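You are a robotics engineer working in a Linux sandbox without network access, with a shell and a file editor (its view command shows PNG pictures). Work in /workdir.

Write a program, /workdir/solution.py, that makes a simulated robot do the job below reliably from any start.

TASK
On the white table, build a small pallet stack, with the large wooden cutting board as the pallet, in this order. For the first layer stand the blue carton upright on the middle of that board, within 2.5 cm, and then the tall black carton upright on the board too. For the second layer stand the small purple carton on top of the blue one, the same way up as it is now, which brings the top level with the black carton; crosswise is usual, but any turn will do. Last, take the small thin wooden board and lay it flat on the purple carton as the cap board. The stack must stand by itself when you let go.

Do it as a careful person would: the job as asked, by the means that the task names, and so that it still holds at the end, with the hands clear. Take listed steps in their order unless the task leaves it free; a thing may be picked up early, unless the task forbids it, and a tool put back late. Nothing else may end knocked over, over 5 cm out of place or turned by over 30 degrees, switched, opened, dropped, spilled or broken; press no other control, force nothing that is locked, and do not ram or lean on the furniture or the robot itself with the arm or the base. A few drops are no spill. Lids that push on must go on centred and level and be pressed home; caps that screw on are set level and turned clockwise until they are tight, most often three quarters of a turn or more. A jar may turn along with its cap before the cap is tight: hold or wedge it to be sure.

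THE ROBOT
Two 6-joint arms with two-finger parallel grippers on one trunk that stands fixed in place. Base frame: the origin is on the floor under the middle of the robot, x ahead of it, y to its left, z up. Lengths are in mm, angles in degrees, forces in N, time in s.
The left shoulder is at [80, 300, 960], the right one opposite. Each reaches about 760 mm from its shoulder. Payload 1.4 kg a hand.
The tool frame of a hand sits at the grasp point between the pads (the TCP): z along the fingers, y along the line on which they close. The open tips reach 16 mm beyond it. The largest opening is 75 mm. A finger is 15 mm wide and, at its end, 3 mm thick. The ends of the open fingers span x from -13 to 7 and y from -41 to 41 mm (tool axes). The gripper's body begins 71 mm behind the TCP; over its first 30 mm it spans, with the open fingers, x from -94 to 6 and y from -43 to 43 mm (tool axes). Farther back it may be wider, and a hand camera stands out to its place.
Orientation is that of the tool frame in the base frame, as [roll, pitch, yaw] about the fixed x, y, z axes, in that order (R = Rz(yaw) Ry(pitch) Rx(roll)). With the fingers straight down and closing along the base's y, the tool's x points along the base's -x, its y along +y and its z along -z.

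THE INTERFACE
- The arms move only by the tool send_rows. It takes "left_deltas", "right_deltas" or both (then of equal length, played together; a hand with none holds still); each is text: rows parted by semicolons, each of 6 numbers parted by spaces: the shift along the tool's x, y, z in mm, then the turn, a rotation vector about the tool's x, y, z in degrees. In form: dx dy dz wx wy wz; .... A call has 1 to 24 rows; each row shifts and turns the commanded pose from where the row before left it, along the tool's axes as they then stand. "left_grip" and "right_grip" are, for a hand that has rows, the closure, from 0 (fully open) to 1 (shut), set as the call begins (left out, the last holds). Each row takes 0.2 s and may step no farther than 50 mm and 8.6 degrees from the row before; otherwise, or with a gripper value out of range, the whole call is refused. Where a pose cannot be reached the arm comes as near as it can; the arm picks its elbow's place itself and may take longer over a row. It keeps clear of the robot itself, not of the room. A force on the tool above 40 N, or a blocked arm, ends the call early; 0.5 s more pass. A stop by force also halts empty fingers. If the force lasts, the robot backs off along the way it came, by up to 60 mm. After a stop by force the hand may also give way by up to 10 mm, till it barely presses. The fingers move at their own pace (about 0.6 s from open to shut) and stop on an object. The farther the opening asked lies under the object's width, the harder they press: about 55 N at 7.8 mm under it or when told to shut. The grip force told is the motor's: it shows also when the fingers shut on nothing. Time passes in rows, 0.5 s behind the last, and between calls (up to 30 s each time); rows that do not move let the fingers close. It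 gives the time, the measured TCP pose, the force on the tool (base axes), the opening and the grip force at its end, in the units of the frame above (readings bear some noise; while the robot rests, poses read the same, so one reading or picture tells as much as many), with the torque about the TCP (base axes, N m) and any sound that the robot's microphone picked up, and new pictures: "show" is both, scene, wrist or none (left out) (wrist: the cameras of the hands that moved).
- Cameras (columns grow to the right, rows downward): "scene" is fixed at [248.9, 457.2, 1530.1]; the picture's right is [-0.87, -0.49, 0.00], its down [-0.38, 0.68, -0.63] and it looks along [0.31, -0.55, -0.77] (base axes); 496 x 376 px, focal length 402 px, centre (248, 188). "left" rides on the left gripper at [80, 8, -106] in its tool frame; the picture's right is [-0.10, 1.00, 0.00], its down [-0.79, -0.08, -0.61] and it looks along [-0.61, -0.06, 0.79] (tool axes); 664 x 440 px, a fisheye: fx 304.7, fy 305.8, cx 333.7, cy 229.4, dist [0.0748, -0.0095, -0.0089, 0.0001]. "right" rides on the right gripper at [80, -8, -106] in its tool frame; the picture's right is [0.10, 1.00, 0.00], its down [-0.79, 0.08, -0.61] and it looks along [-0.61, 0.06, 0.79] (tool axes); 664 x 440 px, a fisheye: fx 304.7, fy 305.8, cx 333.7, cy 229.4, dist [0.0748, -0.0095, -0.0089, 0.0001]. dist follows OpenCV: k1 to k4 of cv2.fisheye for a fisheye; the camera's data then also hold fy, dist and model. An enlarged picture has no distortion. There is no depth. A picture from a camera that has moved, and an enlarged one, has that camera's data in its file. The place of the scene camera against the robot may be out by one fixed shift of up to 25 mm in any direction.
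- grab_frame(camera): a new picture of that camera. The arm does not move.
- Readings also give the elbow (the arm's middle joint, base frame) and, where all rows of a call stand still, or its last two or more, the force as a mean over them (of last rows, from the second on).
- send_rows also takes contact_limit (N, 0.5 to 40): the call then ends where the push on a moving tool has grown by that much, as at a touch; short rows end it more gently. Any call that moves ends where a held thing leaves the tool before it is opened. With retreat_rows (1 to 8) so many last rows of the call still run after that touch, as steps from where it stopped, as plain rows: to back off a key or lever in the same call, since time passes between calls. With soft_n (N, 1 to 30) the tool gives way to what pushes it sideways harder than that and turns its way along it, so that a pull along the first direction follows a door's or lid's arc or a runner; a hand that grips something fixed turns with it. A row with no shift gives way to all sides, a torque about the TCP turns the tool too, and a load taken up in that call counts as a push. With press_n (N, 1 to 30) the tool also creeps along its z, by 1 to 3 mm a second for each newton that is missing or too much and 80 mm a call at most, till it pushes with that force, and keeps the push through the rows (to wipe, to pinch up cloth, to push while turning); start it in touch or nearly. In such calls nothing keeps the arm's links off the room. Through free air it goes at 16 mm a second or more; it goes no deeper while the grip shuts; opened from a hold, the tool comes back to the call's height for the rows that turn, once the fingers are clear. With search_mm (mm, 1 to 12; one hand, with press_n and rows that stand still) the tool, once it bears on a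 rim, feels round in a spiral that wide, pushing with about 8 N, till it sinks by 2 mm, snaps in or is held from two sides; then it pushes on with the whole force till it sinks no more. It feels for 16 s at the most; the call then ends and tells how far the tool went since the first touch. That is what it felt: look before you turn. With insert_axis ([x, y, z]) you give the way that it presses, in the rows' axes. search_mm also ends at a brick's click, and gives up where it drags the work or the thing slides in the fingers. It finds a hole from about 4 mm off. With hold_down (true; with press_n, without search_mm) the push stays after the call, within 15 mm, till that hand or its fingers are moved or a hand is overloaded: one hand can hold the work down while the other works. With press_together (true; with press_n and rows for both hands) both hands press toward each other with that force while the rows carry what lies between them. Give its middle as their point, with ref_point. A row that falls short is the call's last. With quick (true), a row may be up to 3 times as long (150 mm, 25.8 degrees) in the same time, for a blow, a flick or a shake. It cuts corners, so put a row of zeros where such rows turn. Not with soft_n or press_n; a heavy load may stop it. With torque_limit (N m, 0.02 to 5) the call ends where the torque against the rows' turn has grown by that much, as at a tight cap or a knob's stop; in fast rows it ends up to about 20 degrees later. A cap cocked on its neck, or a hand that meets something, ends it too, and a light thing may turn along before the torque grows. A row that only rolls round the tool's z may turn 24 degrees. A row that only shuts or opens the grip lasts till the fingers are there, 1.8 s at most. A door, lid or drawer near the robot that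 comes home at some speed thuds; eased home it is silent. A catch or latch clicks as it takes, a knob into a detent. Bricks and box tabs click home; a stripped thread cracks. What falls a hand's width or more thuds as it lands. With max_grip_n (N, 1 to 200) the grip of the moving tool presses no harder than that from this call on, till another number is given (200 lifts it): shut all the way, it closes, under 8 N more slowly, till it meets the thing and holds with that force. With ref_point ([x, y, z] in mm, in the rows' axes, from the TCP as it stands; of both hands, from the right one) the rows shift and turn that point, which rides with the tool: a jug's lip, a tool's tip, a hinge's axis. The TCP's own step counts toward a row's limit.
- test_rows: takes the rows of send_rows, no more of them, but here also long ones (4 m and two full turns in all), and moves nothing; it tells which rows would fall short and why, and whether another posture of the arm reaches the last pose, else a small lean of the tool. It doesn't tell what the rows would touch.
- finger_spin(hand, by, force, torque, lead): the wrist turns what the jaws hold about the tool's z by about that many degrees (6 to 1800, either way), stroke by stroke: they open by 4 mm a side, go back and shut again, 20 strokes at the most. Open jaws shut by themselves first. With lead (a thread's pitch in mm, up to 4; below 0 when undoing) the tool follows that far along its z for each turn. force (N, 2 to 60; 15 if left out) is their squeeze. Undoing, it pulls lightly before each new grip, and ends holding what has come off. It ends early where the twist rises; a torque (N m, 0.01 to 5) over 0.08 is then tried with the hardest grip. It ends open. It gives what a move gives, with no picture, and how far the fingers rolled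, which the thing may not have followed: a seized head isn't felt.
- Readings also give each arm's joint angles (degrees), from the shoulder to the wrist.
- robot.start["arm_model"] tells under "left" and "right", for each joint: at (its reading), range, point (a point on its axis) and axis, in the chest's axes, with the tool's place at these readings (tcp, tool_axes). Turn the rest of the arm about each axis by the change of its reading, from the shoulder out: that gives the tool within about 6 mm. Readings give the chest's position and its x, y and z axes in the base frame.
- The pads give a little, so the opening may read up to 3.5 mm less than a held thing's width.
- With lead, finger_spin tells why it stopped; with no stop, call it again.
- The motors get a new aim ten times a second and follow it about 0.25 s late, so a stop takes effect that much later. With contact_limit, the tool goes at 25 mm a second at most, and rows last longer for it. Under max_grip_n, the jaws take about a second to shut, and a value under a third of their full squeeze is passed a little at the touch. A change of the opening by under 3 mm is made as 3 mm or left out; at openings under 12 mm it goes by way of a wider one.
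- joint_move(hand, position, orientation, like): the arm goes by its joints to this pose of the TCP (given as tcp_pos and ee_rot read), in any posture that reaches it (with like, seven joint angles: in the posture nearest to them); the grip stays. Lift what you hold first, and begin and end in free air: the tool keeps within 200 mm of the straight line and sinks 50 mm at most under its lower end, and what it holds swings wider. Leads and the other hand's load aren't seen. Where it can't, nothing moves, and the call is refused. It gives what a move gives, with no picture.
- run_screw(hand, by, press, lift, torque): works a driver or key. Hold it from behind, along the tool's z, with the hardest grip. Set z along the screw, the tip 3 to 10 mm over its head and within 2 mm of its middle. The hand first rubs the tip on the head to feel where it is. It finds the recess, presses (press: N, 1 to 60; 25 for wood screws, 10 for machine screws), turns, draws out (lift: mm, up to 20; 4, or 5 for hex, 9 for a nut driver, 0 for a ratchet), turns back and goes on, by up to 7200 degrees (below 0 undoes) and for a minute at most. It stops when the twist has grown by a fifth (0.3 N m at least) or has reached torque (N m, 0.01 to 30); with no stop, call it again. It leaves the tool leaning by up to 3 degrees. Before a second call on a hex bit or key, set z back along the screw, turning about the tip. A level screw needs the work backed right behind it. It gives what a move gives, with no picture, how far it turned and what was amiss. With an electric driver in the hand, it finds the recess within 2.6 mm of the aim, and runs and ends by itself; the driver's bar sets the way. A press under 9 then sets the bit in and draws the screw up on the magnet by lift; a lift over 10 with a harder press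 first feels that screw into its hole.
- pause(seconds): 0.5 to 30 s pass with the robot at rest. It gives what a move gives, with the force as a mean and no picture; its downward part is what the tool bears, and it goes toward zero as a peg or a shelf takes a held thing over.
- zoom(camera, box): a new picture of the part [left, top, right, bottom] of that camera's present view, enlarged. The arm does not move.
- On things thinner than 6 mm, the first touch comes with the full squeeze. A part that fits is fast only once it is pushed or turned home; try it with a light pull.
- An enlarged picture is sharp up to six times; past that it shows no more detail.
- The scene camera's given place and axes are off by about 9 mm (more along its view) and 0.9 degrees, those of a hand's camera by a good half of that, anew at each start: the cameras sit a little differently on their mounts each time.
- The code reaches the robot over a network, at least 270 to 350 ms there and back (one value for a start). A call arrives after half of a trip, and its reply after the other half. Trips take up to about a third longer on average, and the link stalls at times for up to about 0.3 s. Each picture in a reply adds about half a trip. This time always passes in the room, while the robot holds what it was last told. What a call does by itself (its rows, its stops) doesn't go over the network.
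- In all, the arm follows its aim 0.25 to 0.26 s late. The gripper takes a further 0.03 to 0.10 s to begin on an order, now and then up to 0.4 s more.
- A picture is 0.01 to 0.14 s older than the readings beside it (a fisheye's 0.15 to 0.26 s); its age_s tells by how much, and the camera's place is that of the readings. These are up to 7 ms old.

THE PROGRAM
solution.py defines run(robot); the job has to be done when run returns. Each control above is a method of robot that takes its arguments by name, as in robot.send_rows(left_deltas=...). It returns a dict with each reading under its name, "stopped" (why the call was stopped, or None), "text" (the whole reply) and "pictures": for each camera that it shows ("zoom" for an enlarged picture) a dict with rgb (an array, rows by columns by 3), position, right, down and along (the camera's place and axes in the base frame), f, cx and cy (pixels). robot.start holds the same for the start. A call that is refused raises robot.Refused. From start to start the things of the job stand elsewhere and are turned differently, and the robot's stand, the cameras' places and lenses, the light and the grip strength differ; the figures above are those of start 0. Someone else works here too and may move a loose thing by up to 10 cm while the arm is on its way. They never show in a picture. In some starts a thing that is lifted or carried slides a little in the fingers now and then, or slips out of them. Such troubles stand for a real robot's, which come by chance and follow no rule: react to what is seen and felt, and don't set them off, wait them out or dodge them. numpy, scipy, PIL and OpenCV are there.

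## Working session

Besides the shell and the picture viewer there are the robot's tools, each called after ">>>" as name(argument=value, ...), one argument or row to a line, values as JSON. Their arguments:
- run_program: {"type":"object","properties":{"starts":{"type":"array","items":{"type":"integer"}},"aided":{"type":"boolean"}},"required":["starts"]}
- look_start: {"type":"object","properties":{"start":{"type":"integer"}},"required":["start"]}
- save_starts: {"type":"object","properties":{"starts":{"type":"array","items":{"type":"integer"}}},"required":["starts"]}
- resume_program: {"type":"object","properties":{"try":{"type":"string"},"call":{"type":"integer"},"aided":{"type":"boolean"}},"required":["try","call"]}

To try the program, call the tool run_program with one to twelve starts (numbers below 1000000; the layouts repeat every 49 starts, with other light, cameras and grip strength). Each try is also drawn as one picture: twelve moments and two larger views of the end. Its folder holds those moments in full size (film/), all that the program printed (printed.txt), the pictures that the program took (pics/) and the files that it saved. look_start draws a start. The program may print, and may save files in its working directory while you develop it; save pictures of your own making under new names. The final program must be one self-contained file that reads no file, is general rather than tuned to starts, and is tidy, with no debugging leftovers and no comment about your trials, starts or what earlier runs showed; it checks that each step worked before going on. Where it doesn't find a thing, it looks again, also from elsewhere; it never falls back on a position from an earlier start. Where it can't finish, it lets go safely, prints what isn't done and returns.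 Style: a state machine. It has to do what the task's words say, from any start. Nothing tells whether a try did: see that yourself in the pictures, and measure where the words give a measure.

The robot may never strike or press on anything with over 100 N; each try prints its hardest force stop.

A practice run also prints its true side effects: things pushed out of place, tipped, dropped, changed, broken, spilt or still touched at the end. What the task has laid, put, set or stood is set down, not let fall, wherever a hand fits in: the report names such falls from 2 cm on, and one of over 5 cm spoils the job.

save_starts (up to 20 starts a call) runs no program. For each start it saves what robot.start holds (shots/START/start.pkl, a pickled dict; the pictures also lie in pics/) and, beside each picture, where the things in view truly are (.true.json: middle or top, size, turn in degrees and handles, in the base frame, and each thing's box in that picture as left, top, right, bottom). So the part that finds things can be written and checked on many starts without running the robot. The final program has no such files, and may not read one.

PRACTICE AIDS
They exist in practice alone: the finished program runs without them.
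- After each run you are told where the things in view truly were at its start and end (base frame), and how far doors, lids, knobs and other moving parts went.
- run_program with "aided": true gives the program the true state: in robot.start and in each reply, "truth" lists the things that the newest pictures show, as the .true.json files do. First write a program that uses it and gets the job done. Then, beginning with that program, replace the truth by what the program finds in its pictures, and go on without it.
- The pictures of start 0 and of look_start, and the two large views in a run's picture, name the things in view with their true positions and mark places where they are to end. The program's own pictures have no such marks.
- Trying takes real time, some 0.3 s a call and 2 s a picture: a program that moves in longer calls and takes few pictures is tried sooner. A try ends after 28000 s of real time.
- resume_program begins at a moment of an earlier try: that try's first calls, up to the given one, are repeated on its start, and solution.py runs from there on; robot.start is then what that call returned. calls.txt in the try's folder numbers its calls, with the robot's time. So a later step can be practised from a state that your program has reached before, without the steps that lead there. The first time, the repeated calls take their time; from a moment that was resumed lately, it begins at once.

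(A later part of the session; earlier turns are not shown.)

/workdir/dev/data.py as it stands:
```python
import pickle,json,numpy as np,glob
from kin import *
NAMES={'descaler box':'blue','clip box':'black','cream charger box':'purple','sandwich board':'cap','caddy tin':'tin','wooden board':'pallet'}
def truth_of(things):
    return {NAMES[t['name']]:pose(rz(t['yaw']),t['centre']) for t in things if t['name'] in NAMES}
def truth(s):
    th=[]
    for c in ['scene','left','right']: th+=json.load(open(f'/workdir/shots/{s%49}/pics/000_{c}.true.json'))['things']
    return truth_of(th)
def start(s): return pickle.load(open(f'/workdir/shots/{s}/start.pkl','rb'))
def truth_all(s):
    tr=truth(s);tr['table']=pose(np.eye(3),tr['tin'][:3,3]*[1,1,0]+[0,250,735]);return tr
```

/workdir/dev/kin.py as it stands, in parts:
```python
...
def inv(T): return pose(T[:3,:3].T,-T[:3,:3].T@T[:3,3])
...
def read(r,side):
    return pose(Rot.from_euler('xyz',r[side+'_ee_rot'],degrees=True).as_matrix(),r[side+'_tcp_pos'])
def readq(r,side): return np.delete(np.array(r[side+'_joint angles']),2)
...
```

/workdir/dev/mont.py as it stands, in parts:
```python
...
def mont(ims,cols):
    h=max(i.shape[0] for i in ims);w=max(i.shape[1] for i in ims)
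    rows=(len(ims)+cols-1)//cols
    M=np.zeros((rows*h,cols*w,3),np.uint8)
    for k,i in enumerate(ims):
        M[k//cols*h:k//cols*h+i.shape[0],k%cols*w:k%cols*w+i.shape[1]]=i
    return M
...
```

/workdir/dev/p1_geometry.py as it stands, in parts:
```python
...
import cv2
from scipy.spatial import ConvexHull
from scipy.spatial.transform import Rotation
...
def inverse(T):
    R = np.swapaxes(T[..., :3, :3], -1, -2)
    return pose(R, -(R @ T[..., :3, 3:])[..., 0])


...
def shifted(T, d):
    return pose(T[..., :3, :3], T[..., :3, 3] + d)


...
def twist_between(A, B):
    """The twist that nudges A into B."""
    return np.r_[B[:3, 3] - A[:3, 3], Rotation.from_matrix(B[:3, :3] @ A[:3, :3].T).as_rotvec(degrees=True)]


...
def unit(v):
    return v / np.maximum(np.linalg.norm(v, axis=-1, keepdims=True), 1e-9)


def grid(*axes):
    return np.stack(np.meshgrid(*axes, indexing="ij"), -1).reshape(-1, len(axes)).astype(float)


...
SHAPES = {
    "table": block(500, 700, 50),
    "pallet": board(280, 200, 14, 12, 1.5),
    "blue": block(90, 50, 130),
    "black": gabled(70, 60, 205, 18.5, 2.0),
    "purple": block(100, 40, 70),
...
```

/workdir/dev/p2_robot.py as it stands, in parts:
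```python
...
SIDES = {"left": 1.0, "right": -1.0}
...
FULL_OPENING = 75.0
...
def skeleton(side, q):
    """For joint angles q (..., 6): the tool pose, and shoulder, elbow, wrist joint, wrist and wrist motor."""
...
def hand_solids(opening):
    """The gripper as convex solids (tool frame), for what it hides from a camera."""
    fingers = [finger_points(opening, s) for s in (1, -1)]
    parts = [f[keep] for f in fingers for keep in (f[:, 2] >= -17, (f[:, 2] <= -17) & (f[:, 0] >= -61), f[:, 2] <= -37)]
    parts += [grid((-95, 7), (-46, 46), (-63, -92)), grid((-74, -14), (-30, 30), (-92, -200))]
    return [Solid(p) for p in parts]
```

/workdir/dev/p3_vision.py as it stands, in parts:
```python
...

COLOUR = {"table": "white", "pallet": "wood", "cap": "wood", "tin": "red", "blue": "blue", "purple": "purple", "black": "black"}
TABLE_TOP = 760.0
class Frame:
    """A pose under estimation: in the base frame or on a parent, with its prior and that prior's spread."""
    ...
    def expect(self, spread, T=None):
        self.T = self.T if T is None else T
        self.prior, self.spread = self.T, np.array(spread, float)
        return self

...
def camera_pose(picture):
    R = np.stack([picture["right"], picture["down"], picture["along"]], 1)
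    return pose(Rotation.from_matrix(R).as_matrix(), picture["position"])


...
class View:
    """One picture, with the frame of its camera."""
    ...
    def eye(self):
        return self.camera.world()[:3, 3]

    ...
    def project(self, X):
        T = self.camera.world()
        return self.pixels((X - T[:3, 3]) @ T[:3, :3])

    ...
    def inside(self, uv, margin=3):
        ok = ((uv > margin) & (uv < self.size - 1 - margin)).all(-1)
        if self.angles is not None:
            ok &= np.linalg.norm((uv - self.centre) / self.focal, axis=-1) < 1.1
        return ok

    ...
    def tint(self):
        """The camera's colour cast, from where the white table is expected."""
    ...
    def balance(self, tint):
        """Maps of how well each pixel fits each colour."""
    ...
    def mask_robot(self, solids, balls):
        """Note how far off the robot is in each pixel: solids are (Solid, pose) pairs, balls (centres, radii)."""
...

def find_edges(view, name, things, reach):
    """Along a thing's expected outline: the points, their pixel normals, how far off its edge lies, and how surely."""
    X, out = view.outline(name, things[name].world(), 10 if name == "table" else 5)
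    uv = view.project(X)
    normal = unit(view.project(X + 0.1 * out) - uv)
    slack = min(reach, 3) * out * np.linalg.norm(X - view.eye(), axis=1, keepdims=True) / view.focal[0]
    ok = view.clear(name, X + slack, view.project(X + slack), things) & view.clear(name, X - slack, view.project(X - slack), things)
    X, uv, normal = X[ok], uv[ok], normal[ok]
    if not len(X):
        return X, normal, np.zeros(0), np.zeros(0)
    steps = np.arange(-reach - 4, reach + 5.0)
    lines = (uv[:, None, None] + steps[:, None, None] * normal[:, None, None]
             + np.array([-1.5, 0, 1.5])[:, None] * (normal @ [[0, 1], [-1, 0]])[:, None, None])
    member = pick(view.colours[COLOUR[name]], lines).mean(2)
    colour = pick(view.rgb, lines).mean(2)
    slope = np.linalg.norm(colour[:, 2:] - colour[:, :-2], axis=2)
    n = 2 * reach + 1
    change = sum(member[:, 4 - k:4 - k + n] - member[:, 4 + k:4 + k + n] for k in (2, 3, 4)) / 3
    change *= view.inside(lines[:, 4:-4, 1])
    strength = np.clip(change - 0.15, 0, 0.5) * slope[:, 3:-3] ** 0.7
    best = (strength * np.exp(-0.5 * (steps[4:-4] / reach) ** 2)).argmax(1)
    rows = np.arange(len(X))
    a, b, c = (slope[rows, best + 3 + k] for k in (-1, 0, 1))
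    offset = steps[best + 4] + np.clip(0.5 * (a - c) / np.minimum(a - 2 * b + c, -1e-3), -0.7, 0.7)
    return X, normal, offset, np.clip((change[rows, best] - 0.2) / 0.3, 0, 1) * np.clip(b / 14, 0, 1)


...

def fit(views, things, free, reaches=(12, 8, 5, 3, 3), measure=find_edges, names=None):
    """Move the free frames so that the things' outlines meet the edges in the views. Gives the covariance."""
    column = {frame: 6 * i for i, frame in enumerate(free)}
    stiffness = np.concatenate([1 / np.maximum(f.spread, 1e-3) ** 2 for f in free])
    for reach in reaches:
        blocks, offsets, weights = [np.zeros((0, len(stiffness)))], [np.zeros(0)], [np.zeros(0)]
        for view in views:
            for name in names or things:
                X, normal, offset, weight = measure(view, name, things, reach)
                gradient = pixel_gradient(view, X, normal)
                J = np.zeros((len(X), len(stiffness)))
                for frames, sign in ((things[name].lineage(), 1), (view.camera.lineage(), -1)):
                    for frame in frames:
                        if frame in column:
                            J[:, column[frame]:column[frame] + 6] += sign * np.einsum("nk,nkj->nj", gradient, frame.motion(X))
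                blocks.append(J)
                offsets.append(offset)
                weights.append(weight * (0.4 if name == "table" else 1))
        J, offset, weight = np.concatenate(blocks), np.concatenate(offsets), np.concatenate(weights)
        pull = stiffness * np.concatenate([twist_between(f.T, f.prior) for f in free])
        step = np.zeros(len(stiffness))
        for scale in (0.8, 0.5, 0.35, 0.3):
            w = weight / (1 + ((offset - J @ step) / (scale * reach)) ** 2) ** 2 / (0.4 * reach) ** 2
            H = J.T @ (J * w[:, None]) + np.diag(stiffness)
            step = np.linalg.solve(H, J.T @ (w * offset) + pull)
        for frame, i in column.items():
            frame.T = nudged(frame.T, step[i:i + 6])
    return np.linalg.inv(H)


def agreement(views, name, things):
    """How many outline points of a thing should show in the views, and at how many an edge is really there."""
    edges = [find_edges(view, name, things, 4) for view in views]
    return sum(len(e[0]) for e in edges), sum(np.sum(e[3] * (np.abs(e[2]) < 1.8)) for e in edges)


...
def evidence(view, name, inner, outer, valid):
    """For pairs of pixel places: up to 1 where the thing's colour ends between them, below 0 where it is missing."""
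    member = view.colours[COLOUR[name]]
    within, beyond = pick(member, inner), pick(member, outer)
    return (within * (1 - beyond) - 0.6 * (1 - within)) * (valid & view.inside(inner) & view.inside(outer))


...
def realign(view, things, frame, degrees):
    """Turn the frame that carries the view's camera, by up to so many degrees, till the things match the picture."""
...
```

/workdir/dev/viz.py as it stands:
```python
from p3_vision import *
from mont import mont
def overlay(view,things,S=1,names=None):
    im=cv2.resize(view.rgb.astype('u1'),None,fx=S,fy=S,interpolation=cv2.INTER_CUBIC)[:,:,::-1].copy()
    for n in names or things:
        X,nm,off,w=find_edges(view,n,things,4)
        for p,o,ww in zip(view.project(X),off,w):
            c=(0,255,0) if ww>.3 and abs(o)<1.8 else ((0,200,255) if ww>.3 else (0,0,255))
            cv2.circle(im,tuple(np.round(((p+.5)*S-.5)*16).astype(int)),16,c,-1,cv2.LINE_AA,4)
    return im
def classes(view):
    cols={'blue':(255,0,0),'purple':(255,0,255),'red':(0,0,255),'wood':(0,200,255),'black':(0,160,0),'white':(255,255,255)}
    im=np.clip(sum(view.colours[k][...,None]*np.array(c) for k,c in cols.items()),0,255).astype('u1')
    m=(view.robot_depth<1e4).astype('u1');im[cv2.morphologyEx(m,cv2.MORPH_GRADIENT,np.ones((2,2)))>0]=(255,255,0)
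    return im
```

```bash
cd /workdir; python3 - <<'E'
s=open('dev/p2_robot.py').read()
s+='''

class OpenJaws:
    """The outline that the open gripper shows its own camera (tool frame)."""

    OUTER = [(7, 1.5, 16), (7, 2.9, 10), (7, 4.2, 2), (7, 5.8, -8), (7, 8.9, -18), (7, 13.3, -28), (7, 17.4, -38),
             (7, 20.8, -46), (7, 22.8, -52)]
    INNER = [(-49.6, 2.9, -28), (-38.1, 1.7, -18), (-28.8, 1.1, -8), (-19.7, 0.4, 2), (-12.5, 0.4, 10), (-7, 0.3, 16)]

    def __init__(self, side):
        lines = [((np.array(line) + [0, FULL_OPENING / 2, 0]) * [1, s, 1])[::s] for line in (self.OUTER, self.INNER) for s in (1, -1)]
        for z, ys in ((-63.5, np.linspace(4, 21, 4)), (-73.4, -np.linspace(7, 21, 4))):
            lines.append(grid([7], np.sort(SIDES[side] * ys), [z]))
        a, b = np.concatenate([line[:-1] for line in lines]), np.concatenate([line[1:] for line in lines])
        self.points = np.concatenate([a + t * (b - a) for t in (0.17, 0.5, 0.83)])
        self.directions = np.tile(unit(b - a), (3, 1))

    def outline(self, eye, step):
        return self.points, self.directions


SHAPES.update({side: OpenJaws(side) for side in SIDES})
'''
open('dev/p2_robot.py','w').write(s)
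s=open('dev/p3_vision.py').read()
s=s.replace('''"purple": "purple", "black": "black"}''','''"purple": "purple", "black": "black",
          "left": "black", "right": "black"}''')
s=s.replace('''        self.prior, self.spread = self.T, np.array(spread, float)
''','''        spread = np.array(spread, float)
        self.prior, self.covariance = self.T, spread if spread.ndim == 2 else np.diag(np.maximum(spread, 1e-3) ** 2)
''')
s=s.replace('''    stiffness = np.concatenate([1 / np.maximum(f.spread, 1e-3) ** 2 for f in free])
''','''    stiffness = block_diag(*[np.linalg.inv(f.covariance) for f in free])
''').replace('pull = stiffness * np','pull = stiffness @ np').replace('+ np.diag(stiffness)','+ stiffness').replace(', measure=find_edges','').replace('measure(view','find_edges(view')
s+='''

def calibrate_mount(views, side):
    """Find where a hand's camera really sits from how its open fingers show in the views."""
    camera = views[0].camera.expect([5, 4, 5, 0.3, 0.3, 0.3])
    jaws = {side: camera.parent}
    shifts = grid(*[np.arange(-13.5, 14, 1.5)] * 3)
    total = -0.02 * np.sum(shifts ** 2, 1)
    for view in views:
        X, out = view.outline(side, camera.parent.T, 5)
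        X = X - (shifts @ camera.parent.T[:3, :3].T)[:, None]
        total += evidence(view, side, view.project(X - 1.5 * out), view.project(X + 1.5 * out), True).sum(1)
    camera.T = shifted(camera.T, shifts[total.argmax()])
    fit(views, jaws, [camera], (8, 5, 4, 3))
    expected, found = agreement(views, side, jaws)
    return found / max(expected, 1)
'''
open('dev/p3_vision.py','w').write(s)
s=open('dev/p1_geometry.py').read()
s=s.replace('from scipy.spatial import Con','from scipy.linalg import block_diag\nfrom scipy.spatial import Con')
open('dev/p1_geometry.py','w').write(s)
E
cat > /tmp/t9.py <<'E'
import sys;sys.path.insert(0,'dev')
from data import truth_all,read,readq,pickle
from viz import *
np.set_printoptions(precision=1,suppress=True,linewidth=170)
out=[]
for s in (0,2,7,13,21):
    log=pickle.load(open(f'runs/005_start{s}/log.pkl','rb'))
    things={n:Frame(T) for n,T in truth_all(s).items()}
    for k in SIDES:
        p=log[1][1]['pictures'][k];tint=View(p,Frame(camera_pose(p))).tint()
        mount=Frame(inverse(read(log[1][1],k))@camera_pose(p),Frame(np.eye(4)))
        a=calibrate_mount([View(p,mount).balance(tint)],k);t1=twist_between(mount.prior,mount.T);mount.T=mount.prior
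        a2=calibrate_mount([View(r['pictures'][k],mount).balance(tint) for t,r in log if t==k][:4],k);print(s,k,round(a,2),round(a2,2),t1,twist_between(mount.prior,mount.T))
        for tag,r in log[1:]:
            if k not in r['pictures']: continue
            p=r['pictures'][k];M=read(r,k);hand=Frame(M).expect([15,15,15,5,5,5]);cam=Frame(mount.T,hand)
            v=View(p,cam).balance(tint).mask_robot([(x,M) for x in hand_solids(r[k+'_opening'])],([],[]))
            realign(v,things,hand,8);C=fit([v],things,[hand],(16,12,8,5,3,3))
            a=np.array([agreement([v],n,things) for n in things]).sum(0)
            out.append(dict(s=s,k=k,r=r,H=hand.T,C=C,a=a,tint=tint,mount=mount.T,tag=tag))
pickle.dump(out,open('/tmp/fits.pkl','wb'))
print(np.sort([d['a'][1]/d['a'][0]*10 for d in out])[::5])
E
time python3 /tmp/t9.py
cat > /tmp/t10.py <<'E'
import sys;sys.path.insert(0,'dev')
from data import truth_all,read,readq,pickle
from viz import *
from scipy.optimize import minimize
np.set_printoptions(precision=2,suppress=True,linewidth=190)
out=pickle.load(open('/tmp/fits.pkl','rb'))
def jac(k,q):
    T=skeleton(k,q)[0];return T,np.array([twist_between(T,skeleton(k,q+dq)[0])/.01 for dq in .01*np.eye(6)]).T
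G=[]
for s in (0,2,7,13,21):
    for k in SIDES:
        D=[d for d in out if d['s']==s and d['k']==k and d['a'][1]>.6*d['a'][0] and d['tag']!='shut']
        Q=np.array([readq(d['r'],k) for d in D]);F=[]
        for q in Q:
            T,J=jac(k,q);R=T[:3,:3];Z=np.zeros((3,3));I=np.eye(3);Jp=J*np.c_[[1,1,1,0,0,0]];Jr=J-Jp
            F.append([J[:,:3],J[:,3:],Jp[:,:3],Jp[:,3:],Jr[:,:3],Jr[:,3:],np.r_[I,Z],np.r_[Z,I],np.r_[R,Z],np.r_[Z,R]])
        Ks=[(lambda A:A@A.T)(np.concatenate([f[i] for f in F])) for i in range(10)]
        G.append((Ks,np.concatenate([twist_between(read(d['r'],k),d['H']) for d in D]),block_diag(*[d['C'] for d in D]),((Q[:,None]-Q[None])**2).sum(2)))
def Kf(x,g):
    e=np.exp(2*x);n=len(g[3])
    return sum(a*b for a,b in zip(e,g[0]))+np.kron(np.exp(-g[3]/2/e[14]),np.diag([e[10]]*3+[e[11]]*3))+np.kron(np.eye(n),np.diag([e[12]]*3+[e[13]]*3))+g[2]
def nll(x):
    t=0
    for g in G:
        K=Kf(x,g);t+=g[1]@np.linalg.solve(K,g[1])+np.linalg.slogdet(K)[1]
    return t
x=minimize(nll,np.log([.5,1,.5,1,.5,2,4,.5,3,.3,1.5,.2,1,.1,40]),method='L-BFGS-B').x
print(dict(zip('Jarm Jwrist Jp_arm Jp_wrist Jr_arm Jr_wrist wt wr tt tr rbfp rbfr np nr l'.split(),np.exp(x).round(2).tolist())))
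for g in G:
    Ki=np.linalg.inv(Kf(x,g));a=Ki@g[1];L=np.array([np.linalg.solve(Ki[i:i+6,i:i+6],a[i:i+6]) for i in range(0,len(a),6)]);print(np.sqrt((g[1].reshape(-1,6)**2).mean(0)),np.sqrt((L**2).mean(0)))
E
time python3 /tmp/t10.py
```

```text
0 left 0.75 0.85 [-2.8  4.  -3.4  0.1 -0.  -0.1] [-2.4  3.8 -3.3  0.1 -0.2 -0.2]
0 right 0.89 0.87 [-2.6  0.8 -0.9  0.2  0.2 -0.1] [-2.9  0.8 -1.1  0.2  0.4 -0.1]
2 left 0.56 0.77 [ 4.2 -4.5  0.9 -0.5 -0.   0.2] [ 5.5 -4.9 -3.3 -0.2  0.3 -0. ]
2 right 0.8 0.64 [ 2.4  0.6 -4.9  0.  -0.  -0. ] [ 2.6  0.7 -4.8 -0.1 -0.2  0.1]
7 left 0.85 0.53 [ 1.8  1.3  9.2 -0.1  0.1 -0.1] [ 2.   1.2  9.1 -0.2 -0.  -0.1]
7 right 0.86 0.81 [ 4.6  0.4  7.3 -0.5 -0.   0.2] [ 4.9  0.5  7.5 -0.6 -0.3  0.3]
13 left 0.8 0.62 [-2.5  0.4  5.2 -0.  -0.  -0.1] [-4.   0.8  8.3  0.3  0.3  0.1]
13 right 0.97 0.93 [-3.8 -0.8 -2.5 -0.1 -0.1  0.1] [-3.6 -0.7 -2.6 -0.1 -0.1  0.1]
21 left 0.85 0.94 [ 6.6 -1.3 -6.  -0.1  0.1  0. ] [ 6.3 -1.7 -6.1 -0.2  0.3 -0.1]
21 right 0.95 0.89 [-1.8 -2.9 -1.5 -0.1  0.1  0.2] [-1.7 -2.6 -1.8 -0.1  0.3  0.3]
[4.4 5.8 6.2 6.5 6.7 6.8 6.9 7.  7.1 7.2 7.2 7.3 7.4 7.5 7.6 7.6 7.7 7.7 7.8 7.9 7.9 8.  8.1 8.1 8.3 8.3 8.4 8.7]
{'Jarm': 0.58, 'Jwrist': 2.38, 'Jp_arm': 0.0, 'Jp_wrist': 0.0, 'Jr_arm': 0.0, 'Jr_wrist': 0.31, 'wt': 5.43, 'wr': 0.52, 'tt': 0.85, 'tr': 0.23, 'rbfp': 1.25, 'rbfr': 0.11, 'np': 1.44, 'nr': 0.2, 'l': 74.05}
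[3.73 2.2  2.54 2.05 1.82 2.09] [2.43 2.17 1.92 0.32 0.2  0.19]
[2.74 6.2  6.81 4.1  1.63 1.07] [2.24 1.72 3.68 0.47 0.42 0.27]
[3.07 2.56 3.66 2.66 1.57 2.96] [1.78 2.93 2.16 0.21 0.21 0.18]
[5.16 2.93 2.91 1.41 0.89 2.42] [2.36 2.48 2.22 0.28 0.39 0.26]
[4.52 7.65 8.73 3.61 3.41 2.53] [2.78 2.9  2.71 0.28 0.3  0.19]
[3.66 4.26 6.55 3.63 3.2  1.4 ] [1.36 1.37 1.51 0.16 0.22 0.21]
[9.82 6.14 7.95 2.94 2.21 0.75] [2.09 2.26 2.4  0.28 0.49 0.22]
[7.38 2.78 5.37 2.89 1.26 0.86] [1.82 1.85 1.69 0.21 0.3  0.29]
[4.97 2.36 5.3  1.03 1.01 1.93] [3.55 1.71 4.61 0.58 0.62 0.18]
[2.04 2.4  2.81 2.86 0.46 1.83] [1.59 1.83 1.68 0.35 0.23 0.18]
real	0m42.746s
user	0m57.074s
sys	0m1.250s

real	0m2.776s
user	0m4.909s
sys	0m0.085s
```

```bash
cd /workdir
cat > /tmp/t15.py <<'E'
import sys;sys.path.insert(0,'dev')
from data import truth_all,read,readq,pickle,start
from viz import *
out=pickle.load(open('/tmp/fits.pkl','rb'))
def wire(v,im,lo,hi,col):
    C=grid(*zip(lo,hi))
    for i in range(8):
        for j in range(i):
            if (C[i]!=C[j]).sum()==1:
                uv=v.project(C[i]+np.linspace(0,1,60)[:,None]*(C[j]-C[i]))
                for p in uv[v.inside(uv)]: cv2.circle(im,tuple(int(a) for a in p),1,col,-1)
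ims=[]
def draw(v,c):
    im=(255*(v.rgb/255)**.7).astype('u1')[:,:,::-1].copy()
    wire(v,im,c+[-230,-1000,860],c+[260,-480,900],(0,255,0))
    wire(v,im,c+[270,-700,760],c+[271,700,1200],(0,0,255))
    wire(v,im,[-100,-450,830],[130,450,870],(255,0,0))
    ims.append(im)
for s in (28,34,14):
    p=start(s)['pictures']['scene'];things={n:Frame(T) for n,T in truth_all(s).items()}
    cam=Frame(camera_pose(p)).expect([15,15,15,1,1,1]);v=View(p,cam);t=v.tint();v.balance(t);realign(v,things,cam,3);fit([v],things,[cam])
    draw(v,things['table'].T[:3,3]*[1,1,0])
for d in [out[i] for i in (2,14,42)]:
    draw(View(d['r']['pictures'][d['k']],Frame(d['H']@d['mount'])),truth_all(d['s'])['table'][:3,3]*[1,1,0])
cv2.imwrite('view/a.png',mont(ims,3))
E
python3 /tmp/t15.py
```

```text
(no output)
```

View /workdir/view/a.png

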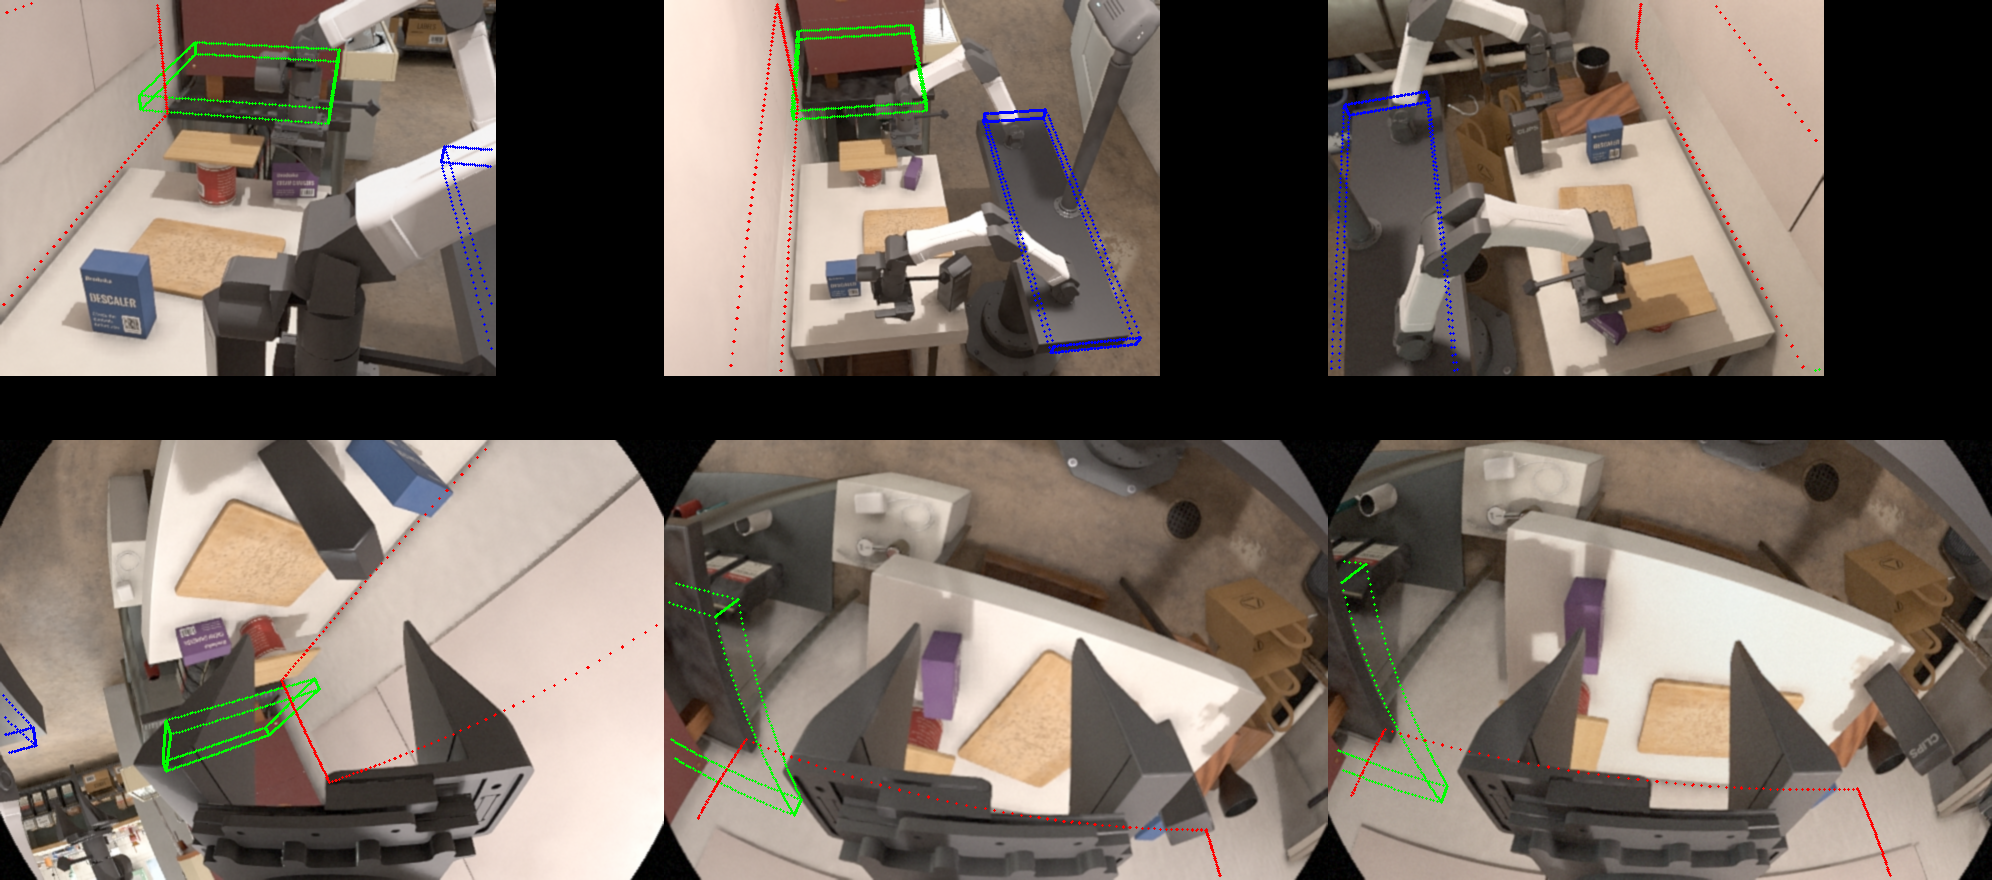

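```bash
cd /workdir; ls; ls dev runs; cat dev/p1_geometry.py
```

```text
dev
pics
runs
shots
solution.py
start0
view
dev:
__pycache__
data.py
kin.py
mont.py
p1_geometry.py
p2_robot.py
p3_vision.py
viz.py

runs:
003_start5
004_start20
005_start0
005_start1
005_start13
005_start2
005_start21
005_start7
import numpy as np
import cv2
from scipy.linalg import block_diag
from scipy.spatial import ConvexHull
from scipy.spatial.transform import Rotation

# ---------------------------------------------------------------- poses (4 x 4, mm and degrees)

UP = np.array([0.0, 0.0, 1.0])


def turn(axis, degrees):
    """Rotation about axis 0, 1 or 2; for an array of angles, one matrix each."""
    a = np.radians(degrees)
    i, j = (axis + 1) % 3, (axis + 2) % 3
    R = np.zeros(np.shape(a) + (3, 3))
    R[..., axis, axis] = 1
    R[..., i, i] = R[..., j, j] = np.cos(a)
    R[..., j, i] = np.sin(a)
    R[..., i, j] = -np.sin(a)
    return R


def pose(R=np.eye(3), p=(0, 0, 0)):
    T = np.zeros(np.broadcast_shapes(np.shape(R)[:-2], np.shape(p)[:-1]) + (4, 4))
    T[..., :3, :3], T[..., :3, 3], T[..., 3, 3] = R, p, 1
    return T


def inverse(T):
    R = np.swapaxes(T[..., :3, :3], -1, -2)
    return pose(R, -(R @ T[..., :3, 3:])[..., 0])


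def carry(T, points):
    return points @ np.swapaxes(T[..., :3, :3], -1, -2) + T[..., None, :3, 3]


def shifted(T, d):
    return pose(T[..., :3, :3], T[..., :3, 3] + d)


def nudged(T, twist):
    """T shifted by twist[:3] and turned about its own origin by twist[3:], in the outer axes."""
    return pose(Rotation.from_rotvec(twist[3:], degrees=True).as_matrix() @ T[:3, :3], T[:3, 3] + twist[:3])


def twist_between(A, B):
    """The twist that nudges A into B."""
    return np.r_[B[:3, 3] - A[:3, 3], Rotation.from_matrix(B[:3, :3] @ A[:3, :3].T).as_rotvec(degrees=True)]


def apart(A, B):
    """Distance and angle between two poses."""
    t = twist_between(A, B)
    return np.linalg.norm(t[:3]), np.linalg.norm(t[3:])


def yaw_of(T):
    return np.degrees(np.arctan2(T[1, 0] - T[0, 1], T[0, 0] + T[1, 1]))


def lean_of(T):
    return np.degrees(np.arccos(np.clip(T[2, 2], -1, 1)))


def unit(v):
    return v / np.maximum(np.linalg.norm(v, axis=-1, keepdims=True), 1e-9)


def grid(*axes):
    return np.stack(np.meshgrid(*axes, indexing="ij"), -1).reshape(-1, len(axes)).astype(float)


# ---------------------------------------------------------------- the shapes of things

class Solid:
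    """A convex solid: its corners, its face planes, and its edges with the two faces at each."""

    def __init__(self, corners):
        hull = ConvexHull(corners)
        self.corners = hull.points[hull.vertices]
        self.planes, face = np.unique(hull.equations.round(5) + 0.0, axis=0, return_inverse=True)
        edges = [(np.delete(tri, k), (face[i], face[j])) for i, tri in enumerate(hull.simplices)
                 for k, j in enumerate(hull.neighbors[i]) if face[i] < face[j]]
        self.edge_ends = hull.points[np.array([e[0] for e in edges])]
        self.edge_faces = np.array([e[1] for e in edges])
        self.half = np.abs(self.corners).max(0)

    def outline(self, eye, step):
        """Points on the outline as seen from eye, about step radians apart, with their edges' directions."""
        facing = self.planes[:, :3] @ eye + self.planes[:, 3] > 0
        ends = self.edge_ends[facing[self.edge_faces[:, 0]] != facing[self.edge_faces[:, 1]]]
        points, directions = [np.zeros((0, 3))], [np.zeros((0, 3))]
        for a, b in ends:
            u, v = unit(a - eye), unit(b - eye)
            n = int(np.arccos(np.clip(u @ v, -1, 1)) / step + 0.4)
            t = (np.arange(n) + 0.5) / max(n, 1)
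            wa, wb = (1 - t) / np.linalg.norm(a - eye), t / np.linalg.norm(b - eye)
            points.append((wa[:, None] * a + wb[:, None] * b) / (wa + wb)[:, None])
            d = unit(b - a)
            directions.append(np.tile(d * np.sign(np.cross(u, d) @ (self.corners.mean(0) - eye)), (n, 1)))
        return np.concatenate(points), np.concatenate(directions)

    def entry(self, eye, rays):
        """Where eye + t * ray enters the solid (inf where it misses)."""
        speed = rays @ self.planes[:, :3].T
        speed[np.abs(speed) < 1e-9] = 1e-9
        t = -(self.planes[:, :3] @ eye + self.planes[:, 3]) / speed
        near = np.where(speed < 0, t, 0).max(1)
        return np.where(near < np.where(speed > 0, t, np.inf).min(1), near, np.inf)


def mirrored(points):
    """The points with their mirror images in x and in y."""
    return np.concatenate([np.array(points, float) * [i, j, 1] for i in (1, -1) for j in (1, -1)])


def block(x, y, z):
    return Solid(mirrored([(x / 2, y / 2, z / 2), (x / 2, y / 2, -z / 2)]))


def board(x, y, z, corner, bevel):
    return Solid(mirrored([(x / 2 - corner + (corner - inset) * np.cos(a), y / 2 - corner + (corner - inset) * np.sin(a), h)
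                           for inset, h in ((bevel, z / 2), (0, z / 2 - bevel), (0, bevel - z / 2), (bevel, -z / 2))
                           for a in np.radians([0, 30, 60, 90])]))


def gabled(x, y, z, roof, bevel):
    return Solid(mirrored([(x / 2 - along, w, h) for along, inset in ((0, bevel), (bevel, 0)) for w, h in
                           ((y / 2 - inset, -z / 2 + inset + 0.8), (y / 2 - inset, z / 2 - roof - inset / 2), (0, z / 2 - inset))]))


SHAPES = {
    "table": block(500, 700, 50),
    "pallet": board(280, 200, 14, 12, 1.5),
    "blue": block(90, 50, 130),
    "black": gabled(70, 60, 205, 18.5, 2.0),
    "purple": block(100, 40, 70),
    "cap": block(190, 132, 10),
    "tin": Solid([(42 * np.cos(a), 42 * np.sin(a), z) for a in np.radians(np.arange(0, 360, 15)) for z in (-60, 60)]),
}
```

```bash
cd /workdir; cat dev/p2_robot.py
```

```text
from p1_geometry import *  #DEV


# ---------------------------------------------------------------- the arms

SIDES = {"left": 1.0, "right": -1.0}
UPPER_ARM, FOREARM, WRIST_LINK, ELBOW_BEND = 264.0, 252.25, 74.0, 13.76
WRIST = np.array([-44.0, 0.0, -166.3])          # where the last two axes cross, in the tool frame
JOINT_LOW = np.array([-148.0, -88.0, ELBOW_BEND, -88.0, 2.0, -118.0])
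JOINT_HIGH = np.array([173.0, 118.0, 175.0, 88.0, 178.0, 118.0])
FINGERS_DOWN = np.diag([-1.0, 1.0, -1.0])
FULL_OPENING = 75.0


def other(side):
    return "left" if side == "right" else "right"


def shoulder_axis(side):
    return np.array([60.0, 300.0 * SIDES[side], 960.0])


def tool_axes(heading, tilt, roll=0.0):
    """Fingers down, then rolled, tilted forward and headed."""
    return turn(2, heading) @ turn(1, -np.asarray(tilt, float)) @ turn(2, roll) @ FINGERS_DOWN


def skeleton(side, q):
    """For joint angles q (..., 6): the tool pose, and shoulder, elbow, wrist joint, wrist and wrist motor."""
    s = SIDES[side]
    swing = turn(2, -s * q[..., 0])
    pitch = q[..., 1] + q[..., 2] + q[..., 3]
    points = [shoulder_axis(side) + 20 * swing[..., 0]]
    for length, angle in ((UPPER_ARM, q[..., 1]), (FOREARM, q[..., 1] + q[..., 2] - ELBOW_BEND), (WRIST_LINK, pitch)):
        points.append(points[-1] + length * (swing @ turn(1, angle))[..., 2])
    link = swing @ turn(1, pitch - 180)
    R = link @ turn(0, s * (q[..., 4] - 90)) @ turn(2, s * q[..., 5]) @ FINGERS_DOWN
    return pose(R, points[-1] - R @ WRIST), np.stack(points + [points[-1] + 65 * link[..., 0]], -2)


def joints_for(side, T):
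    """Joint angles for tool poses T; NaN where the wrist is out of reach."""
    s = SIDES[side]
    W = T[..., :3, 3] + T[..., :3, :3] @ WRIST - shoulder_axis(side)
    heading = np.degrees(np.arctan2(W[..., 1], W[..., 0]))
    M = turn(2, -heading) @ T[..., :3, :3] @ FINGERS_DOWN
    pitch = np.arctan2(M[..., 0, 2], M[..., 2, 2]) + np.pi
    r = np.hypot(W[..., 0], W[..., 1]) - 20 - WRIST_LINK * np.sin(pitch)
    h = W[..., 2] - WRIST_LINK * np.cos(pitch)
    k = (r * r + h * h - UPPER_ARM ** 2 - FOREARM ** 2) / (2 * UPPER_ARM * FOREARM)
    bend = np.arccos(np.where(np.abs(k) <= 1, k, np.nan))
    lift = np.degrees(np.arctan2(r, h) - np.arctan2(FOREARM * np.sin(bend), UPPER_ARM + FOREARM * k))
    elbow = np.degrees(bend) + ELBOW_BEND
    return np.stack([-s * heading, lift, elbow, np.degrees(pitch) - lift - elbow,
                     90 + s * np.degrees(np.arcsin(np.clip(-M[..., 1, 2], -1, 1))),
                     s * np.degrees(np.arctan2(M[..., 1, 0], M[..., 1, 1]))], -1)


def joint_room(q):
    """Degrees left to the nearest joint limit; a nearly straight elbow counts less."""
    room = np.minimum((q - JOINT_LOW) * [1, 1, 0.35, 1, 1, 1], JOINT_HIGH - q).min(-1)
    return np.nan_to_num(room, nan=-99.0)


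def arm_balls(points):
    """The arm's links, from the points of skeleton(), as balls: centres and radii."""
    links = ((0, 1, 8, 42), (1, 2, 8, 42), (2, 3, 3, 38), (3, 4, 3, 42))
    centres = [points[..., a, None, :] + (points[..., b, None, :] - points[..., a, None, :]) * np.linspace(0, 1, n)[:, None]
               for a, b, n, _ in links]
    return np.concatenate(centres, -2), np.concatenate([np.full(n, r) for _, _, n, r in links])


def finger_points(opening, s):
    """Points on one finger's inner and outer face (tool frame)."""
    rows = ((16, -7, 3), (5, -16, 5), (-6, -26, 6), (-17, -37, 8), (-27, -47, 12), (-37, -60, 17),
            (-46, -76, 21), (-54, -95, 25), (-71, -95, 25))
    return np.array([(x, s * (opening / 2 + y), z) for z, back, thick in rows for y in (0, thick)
                     for x in np.linspace(back, 7, int((7 - back) / 15) + 2)])


def hand_balls(opening):
    """The gripper with its camera as balls (tool frame): the fingers' skin first, then the rest."""
    fingers = np.concatenate([finger_points(opening, s) for s in (1, -1)])
    rest = [(*p, 13) for p in grid(np.linspace(-82, -6, 5), np.linspace(-33, 33, 5), [-77])]
    rest += [(-44, 0, z, 31) for z in (-105, -130, -155, -180)] + [(-82, 0, -102, 18)]
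    rest += [(x, 0, -121, 12) for x in np.linspace(-5, 67, 7)] + [(84, 0, -118, 22)]
    balls = np.concatenate([np.c_[fingers, np.zeros(len(fingers))], rest])
    return balls[:, :3], balls[:, 3]


def hand_solids(opening):
    """The gripper as convex solids (tool frame), for what it hides from a camera."""
    fingers = [finger_points(opening, s) for s in (1, -1)]
    parts = [f[keep] for f in fingers for keep in (f[:, 2] >= -17, (f[:, 2] <= -17) & (f[:, 0] >= -61), f[:, 2] <= -37)]
    parts += [grid((-95, 7), (-46, 46), (-63, -92)), grid((-74, -14), (-30, 30), (-92, -200))]
    return [Solid(p) for p in parts]


class OpenJaws:
    """The outline that the open gripper shows its own camera (tool frame)."""

    OUTER = [(7, 1.5, 16), (7, 2.9, 10), (7, 4.2, 2), (7, 5.8, -8), (7, 8.9, -18), (7, 13.3, -28), (7, 17.4, -38),
             (7, 20.8, -46), (7, 22.8, -52)]
    INNER = [(-49.6, 2.9, -28), (-38.1, 1.7, -18), (-28.8, 1.1, -8), (-19.7, 0.4, 2), (-12.5, 0.4, 10), (-7, 0.3, 16)]

    def __init__(self, side):
        lines = [((np.array(line) + [0, FULL_OPENING / 2, 0]) * [1, s, 1])[::s] for line in (self.OUTER, self.INNER) for s in (1, -1)]
        for z, ys in ((-63.5, np.linspace(4, 21, 4)), (-73.4, -np.linspace(7, 21, 4))):
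            lines.append(grid([7], np.sort(SIDES[side] * ys), [z]))
        a, b = np.concatenate([line[:-1] for line in lines]), np.concatenate([line[1:] for line in lines])
        self.points = np.concatenate([a + t * (b - a) for t in (0.17, 0.5, 0.83)])
        self.directions = np.tile(unit(b - a), (3, 1))

    def outline(self, eye, step):
        return self.points, self.directions


SHAPES.update({side: OpenJaws(side) for side in SIDES})
```

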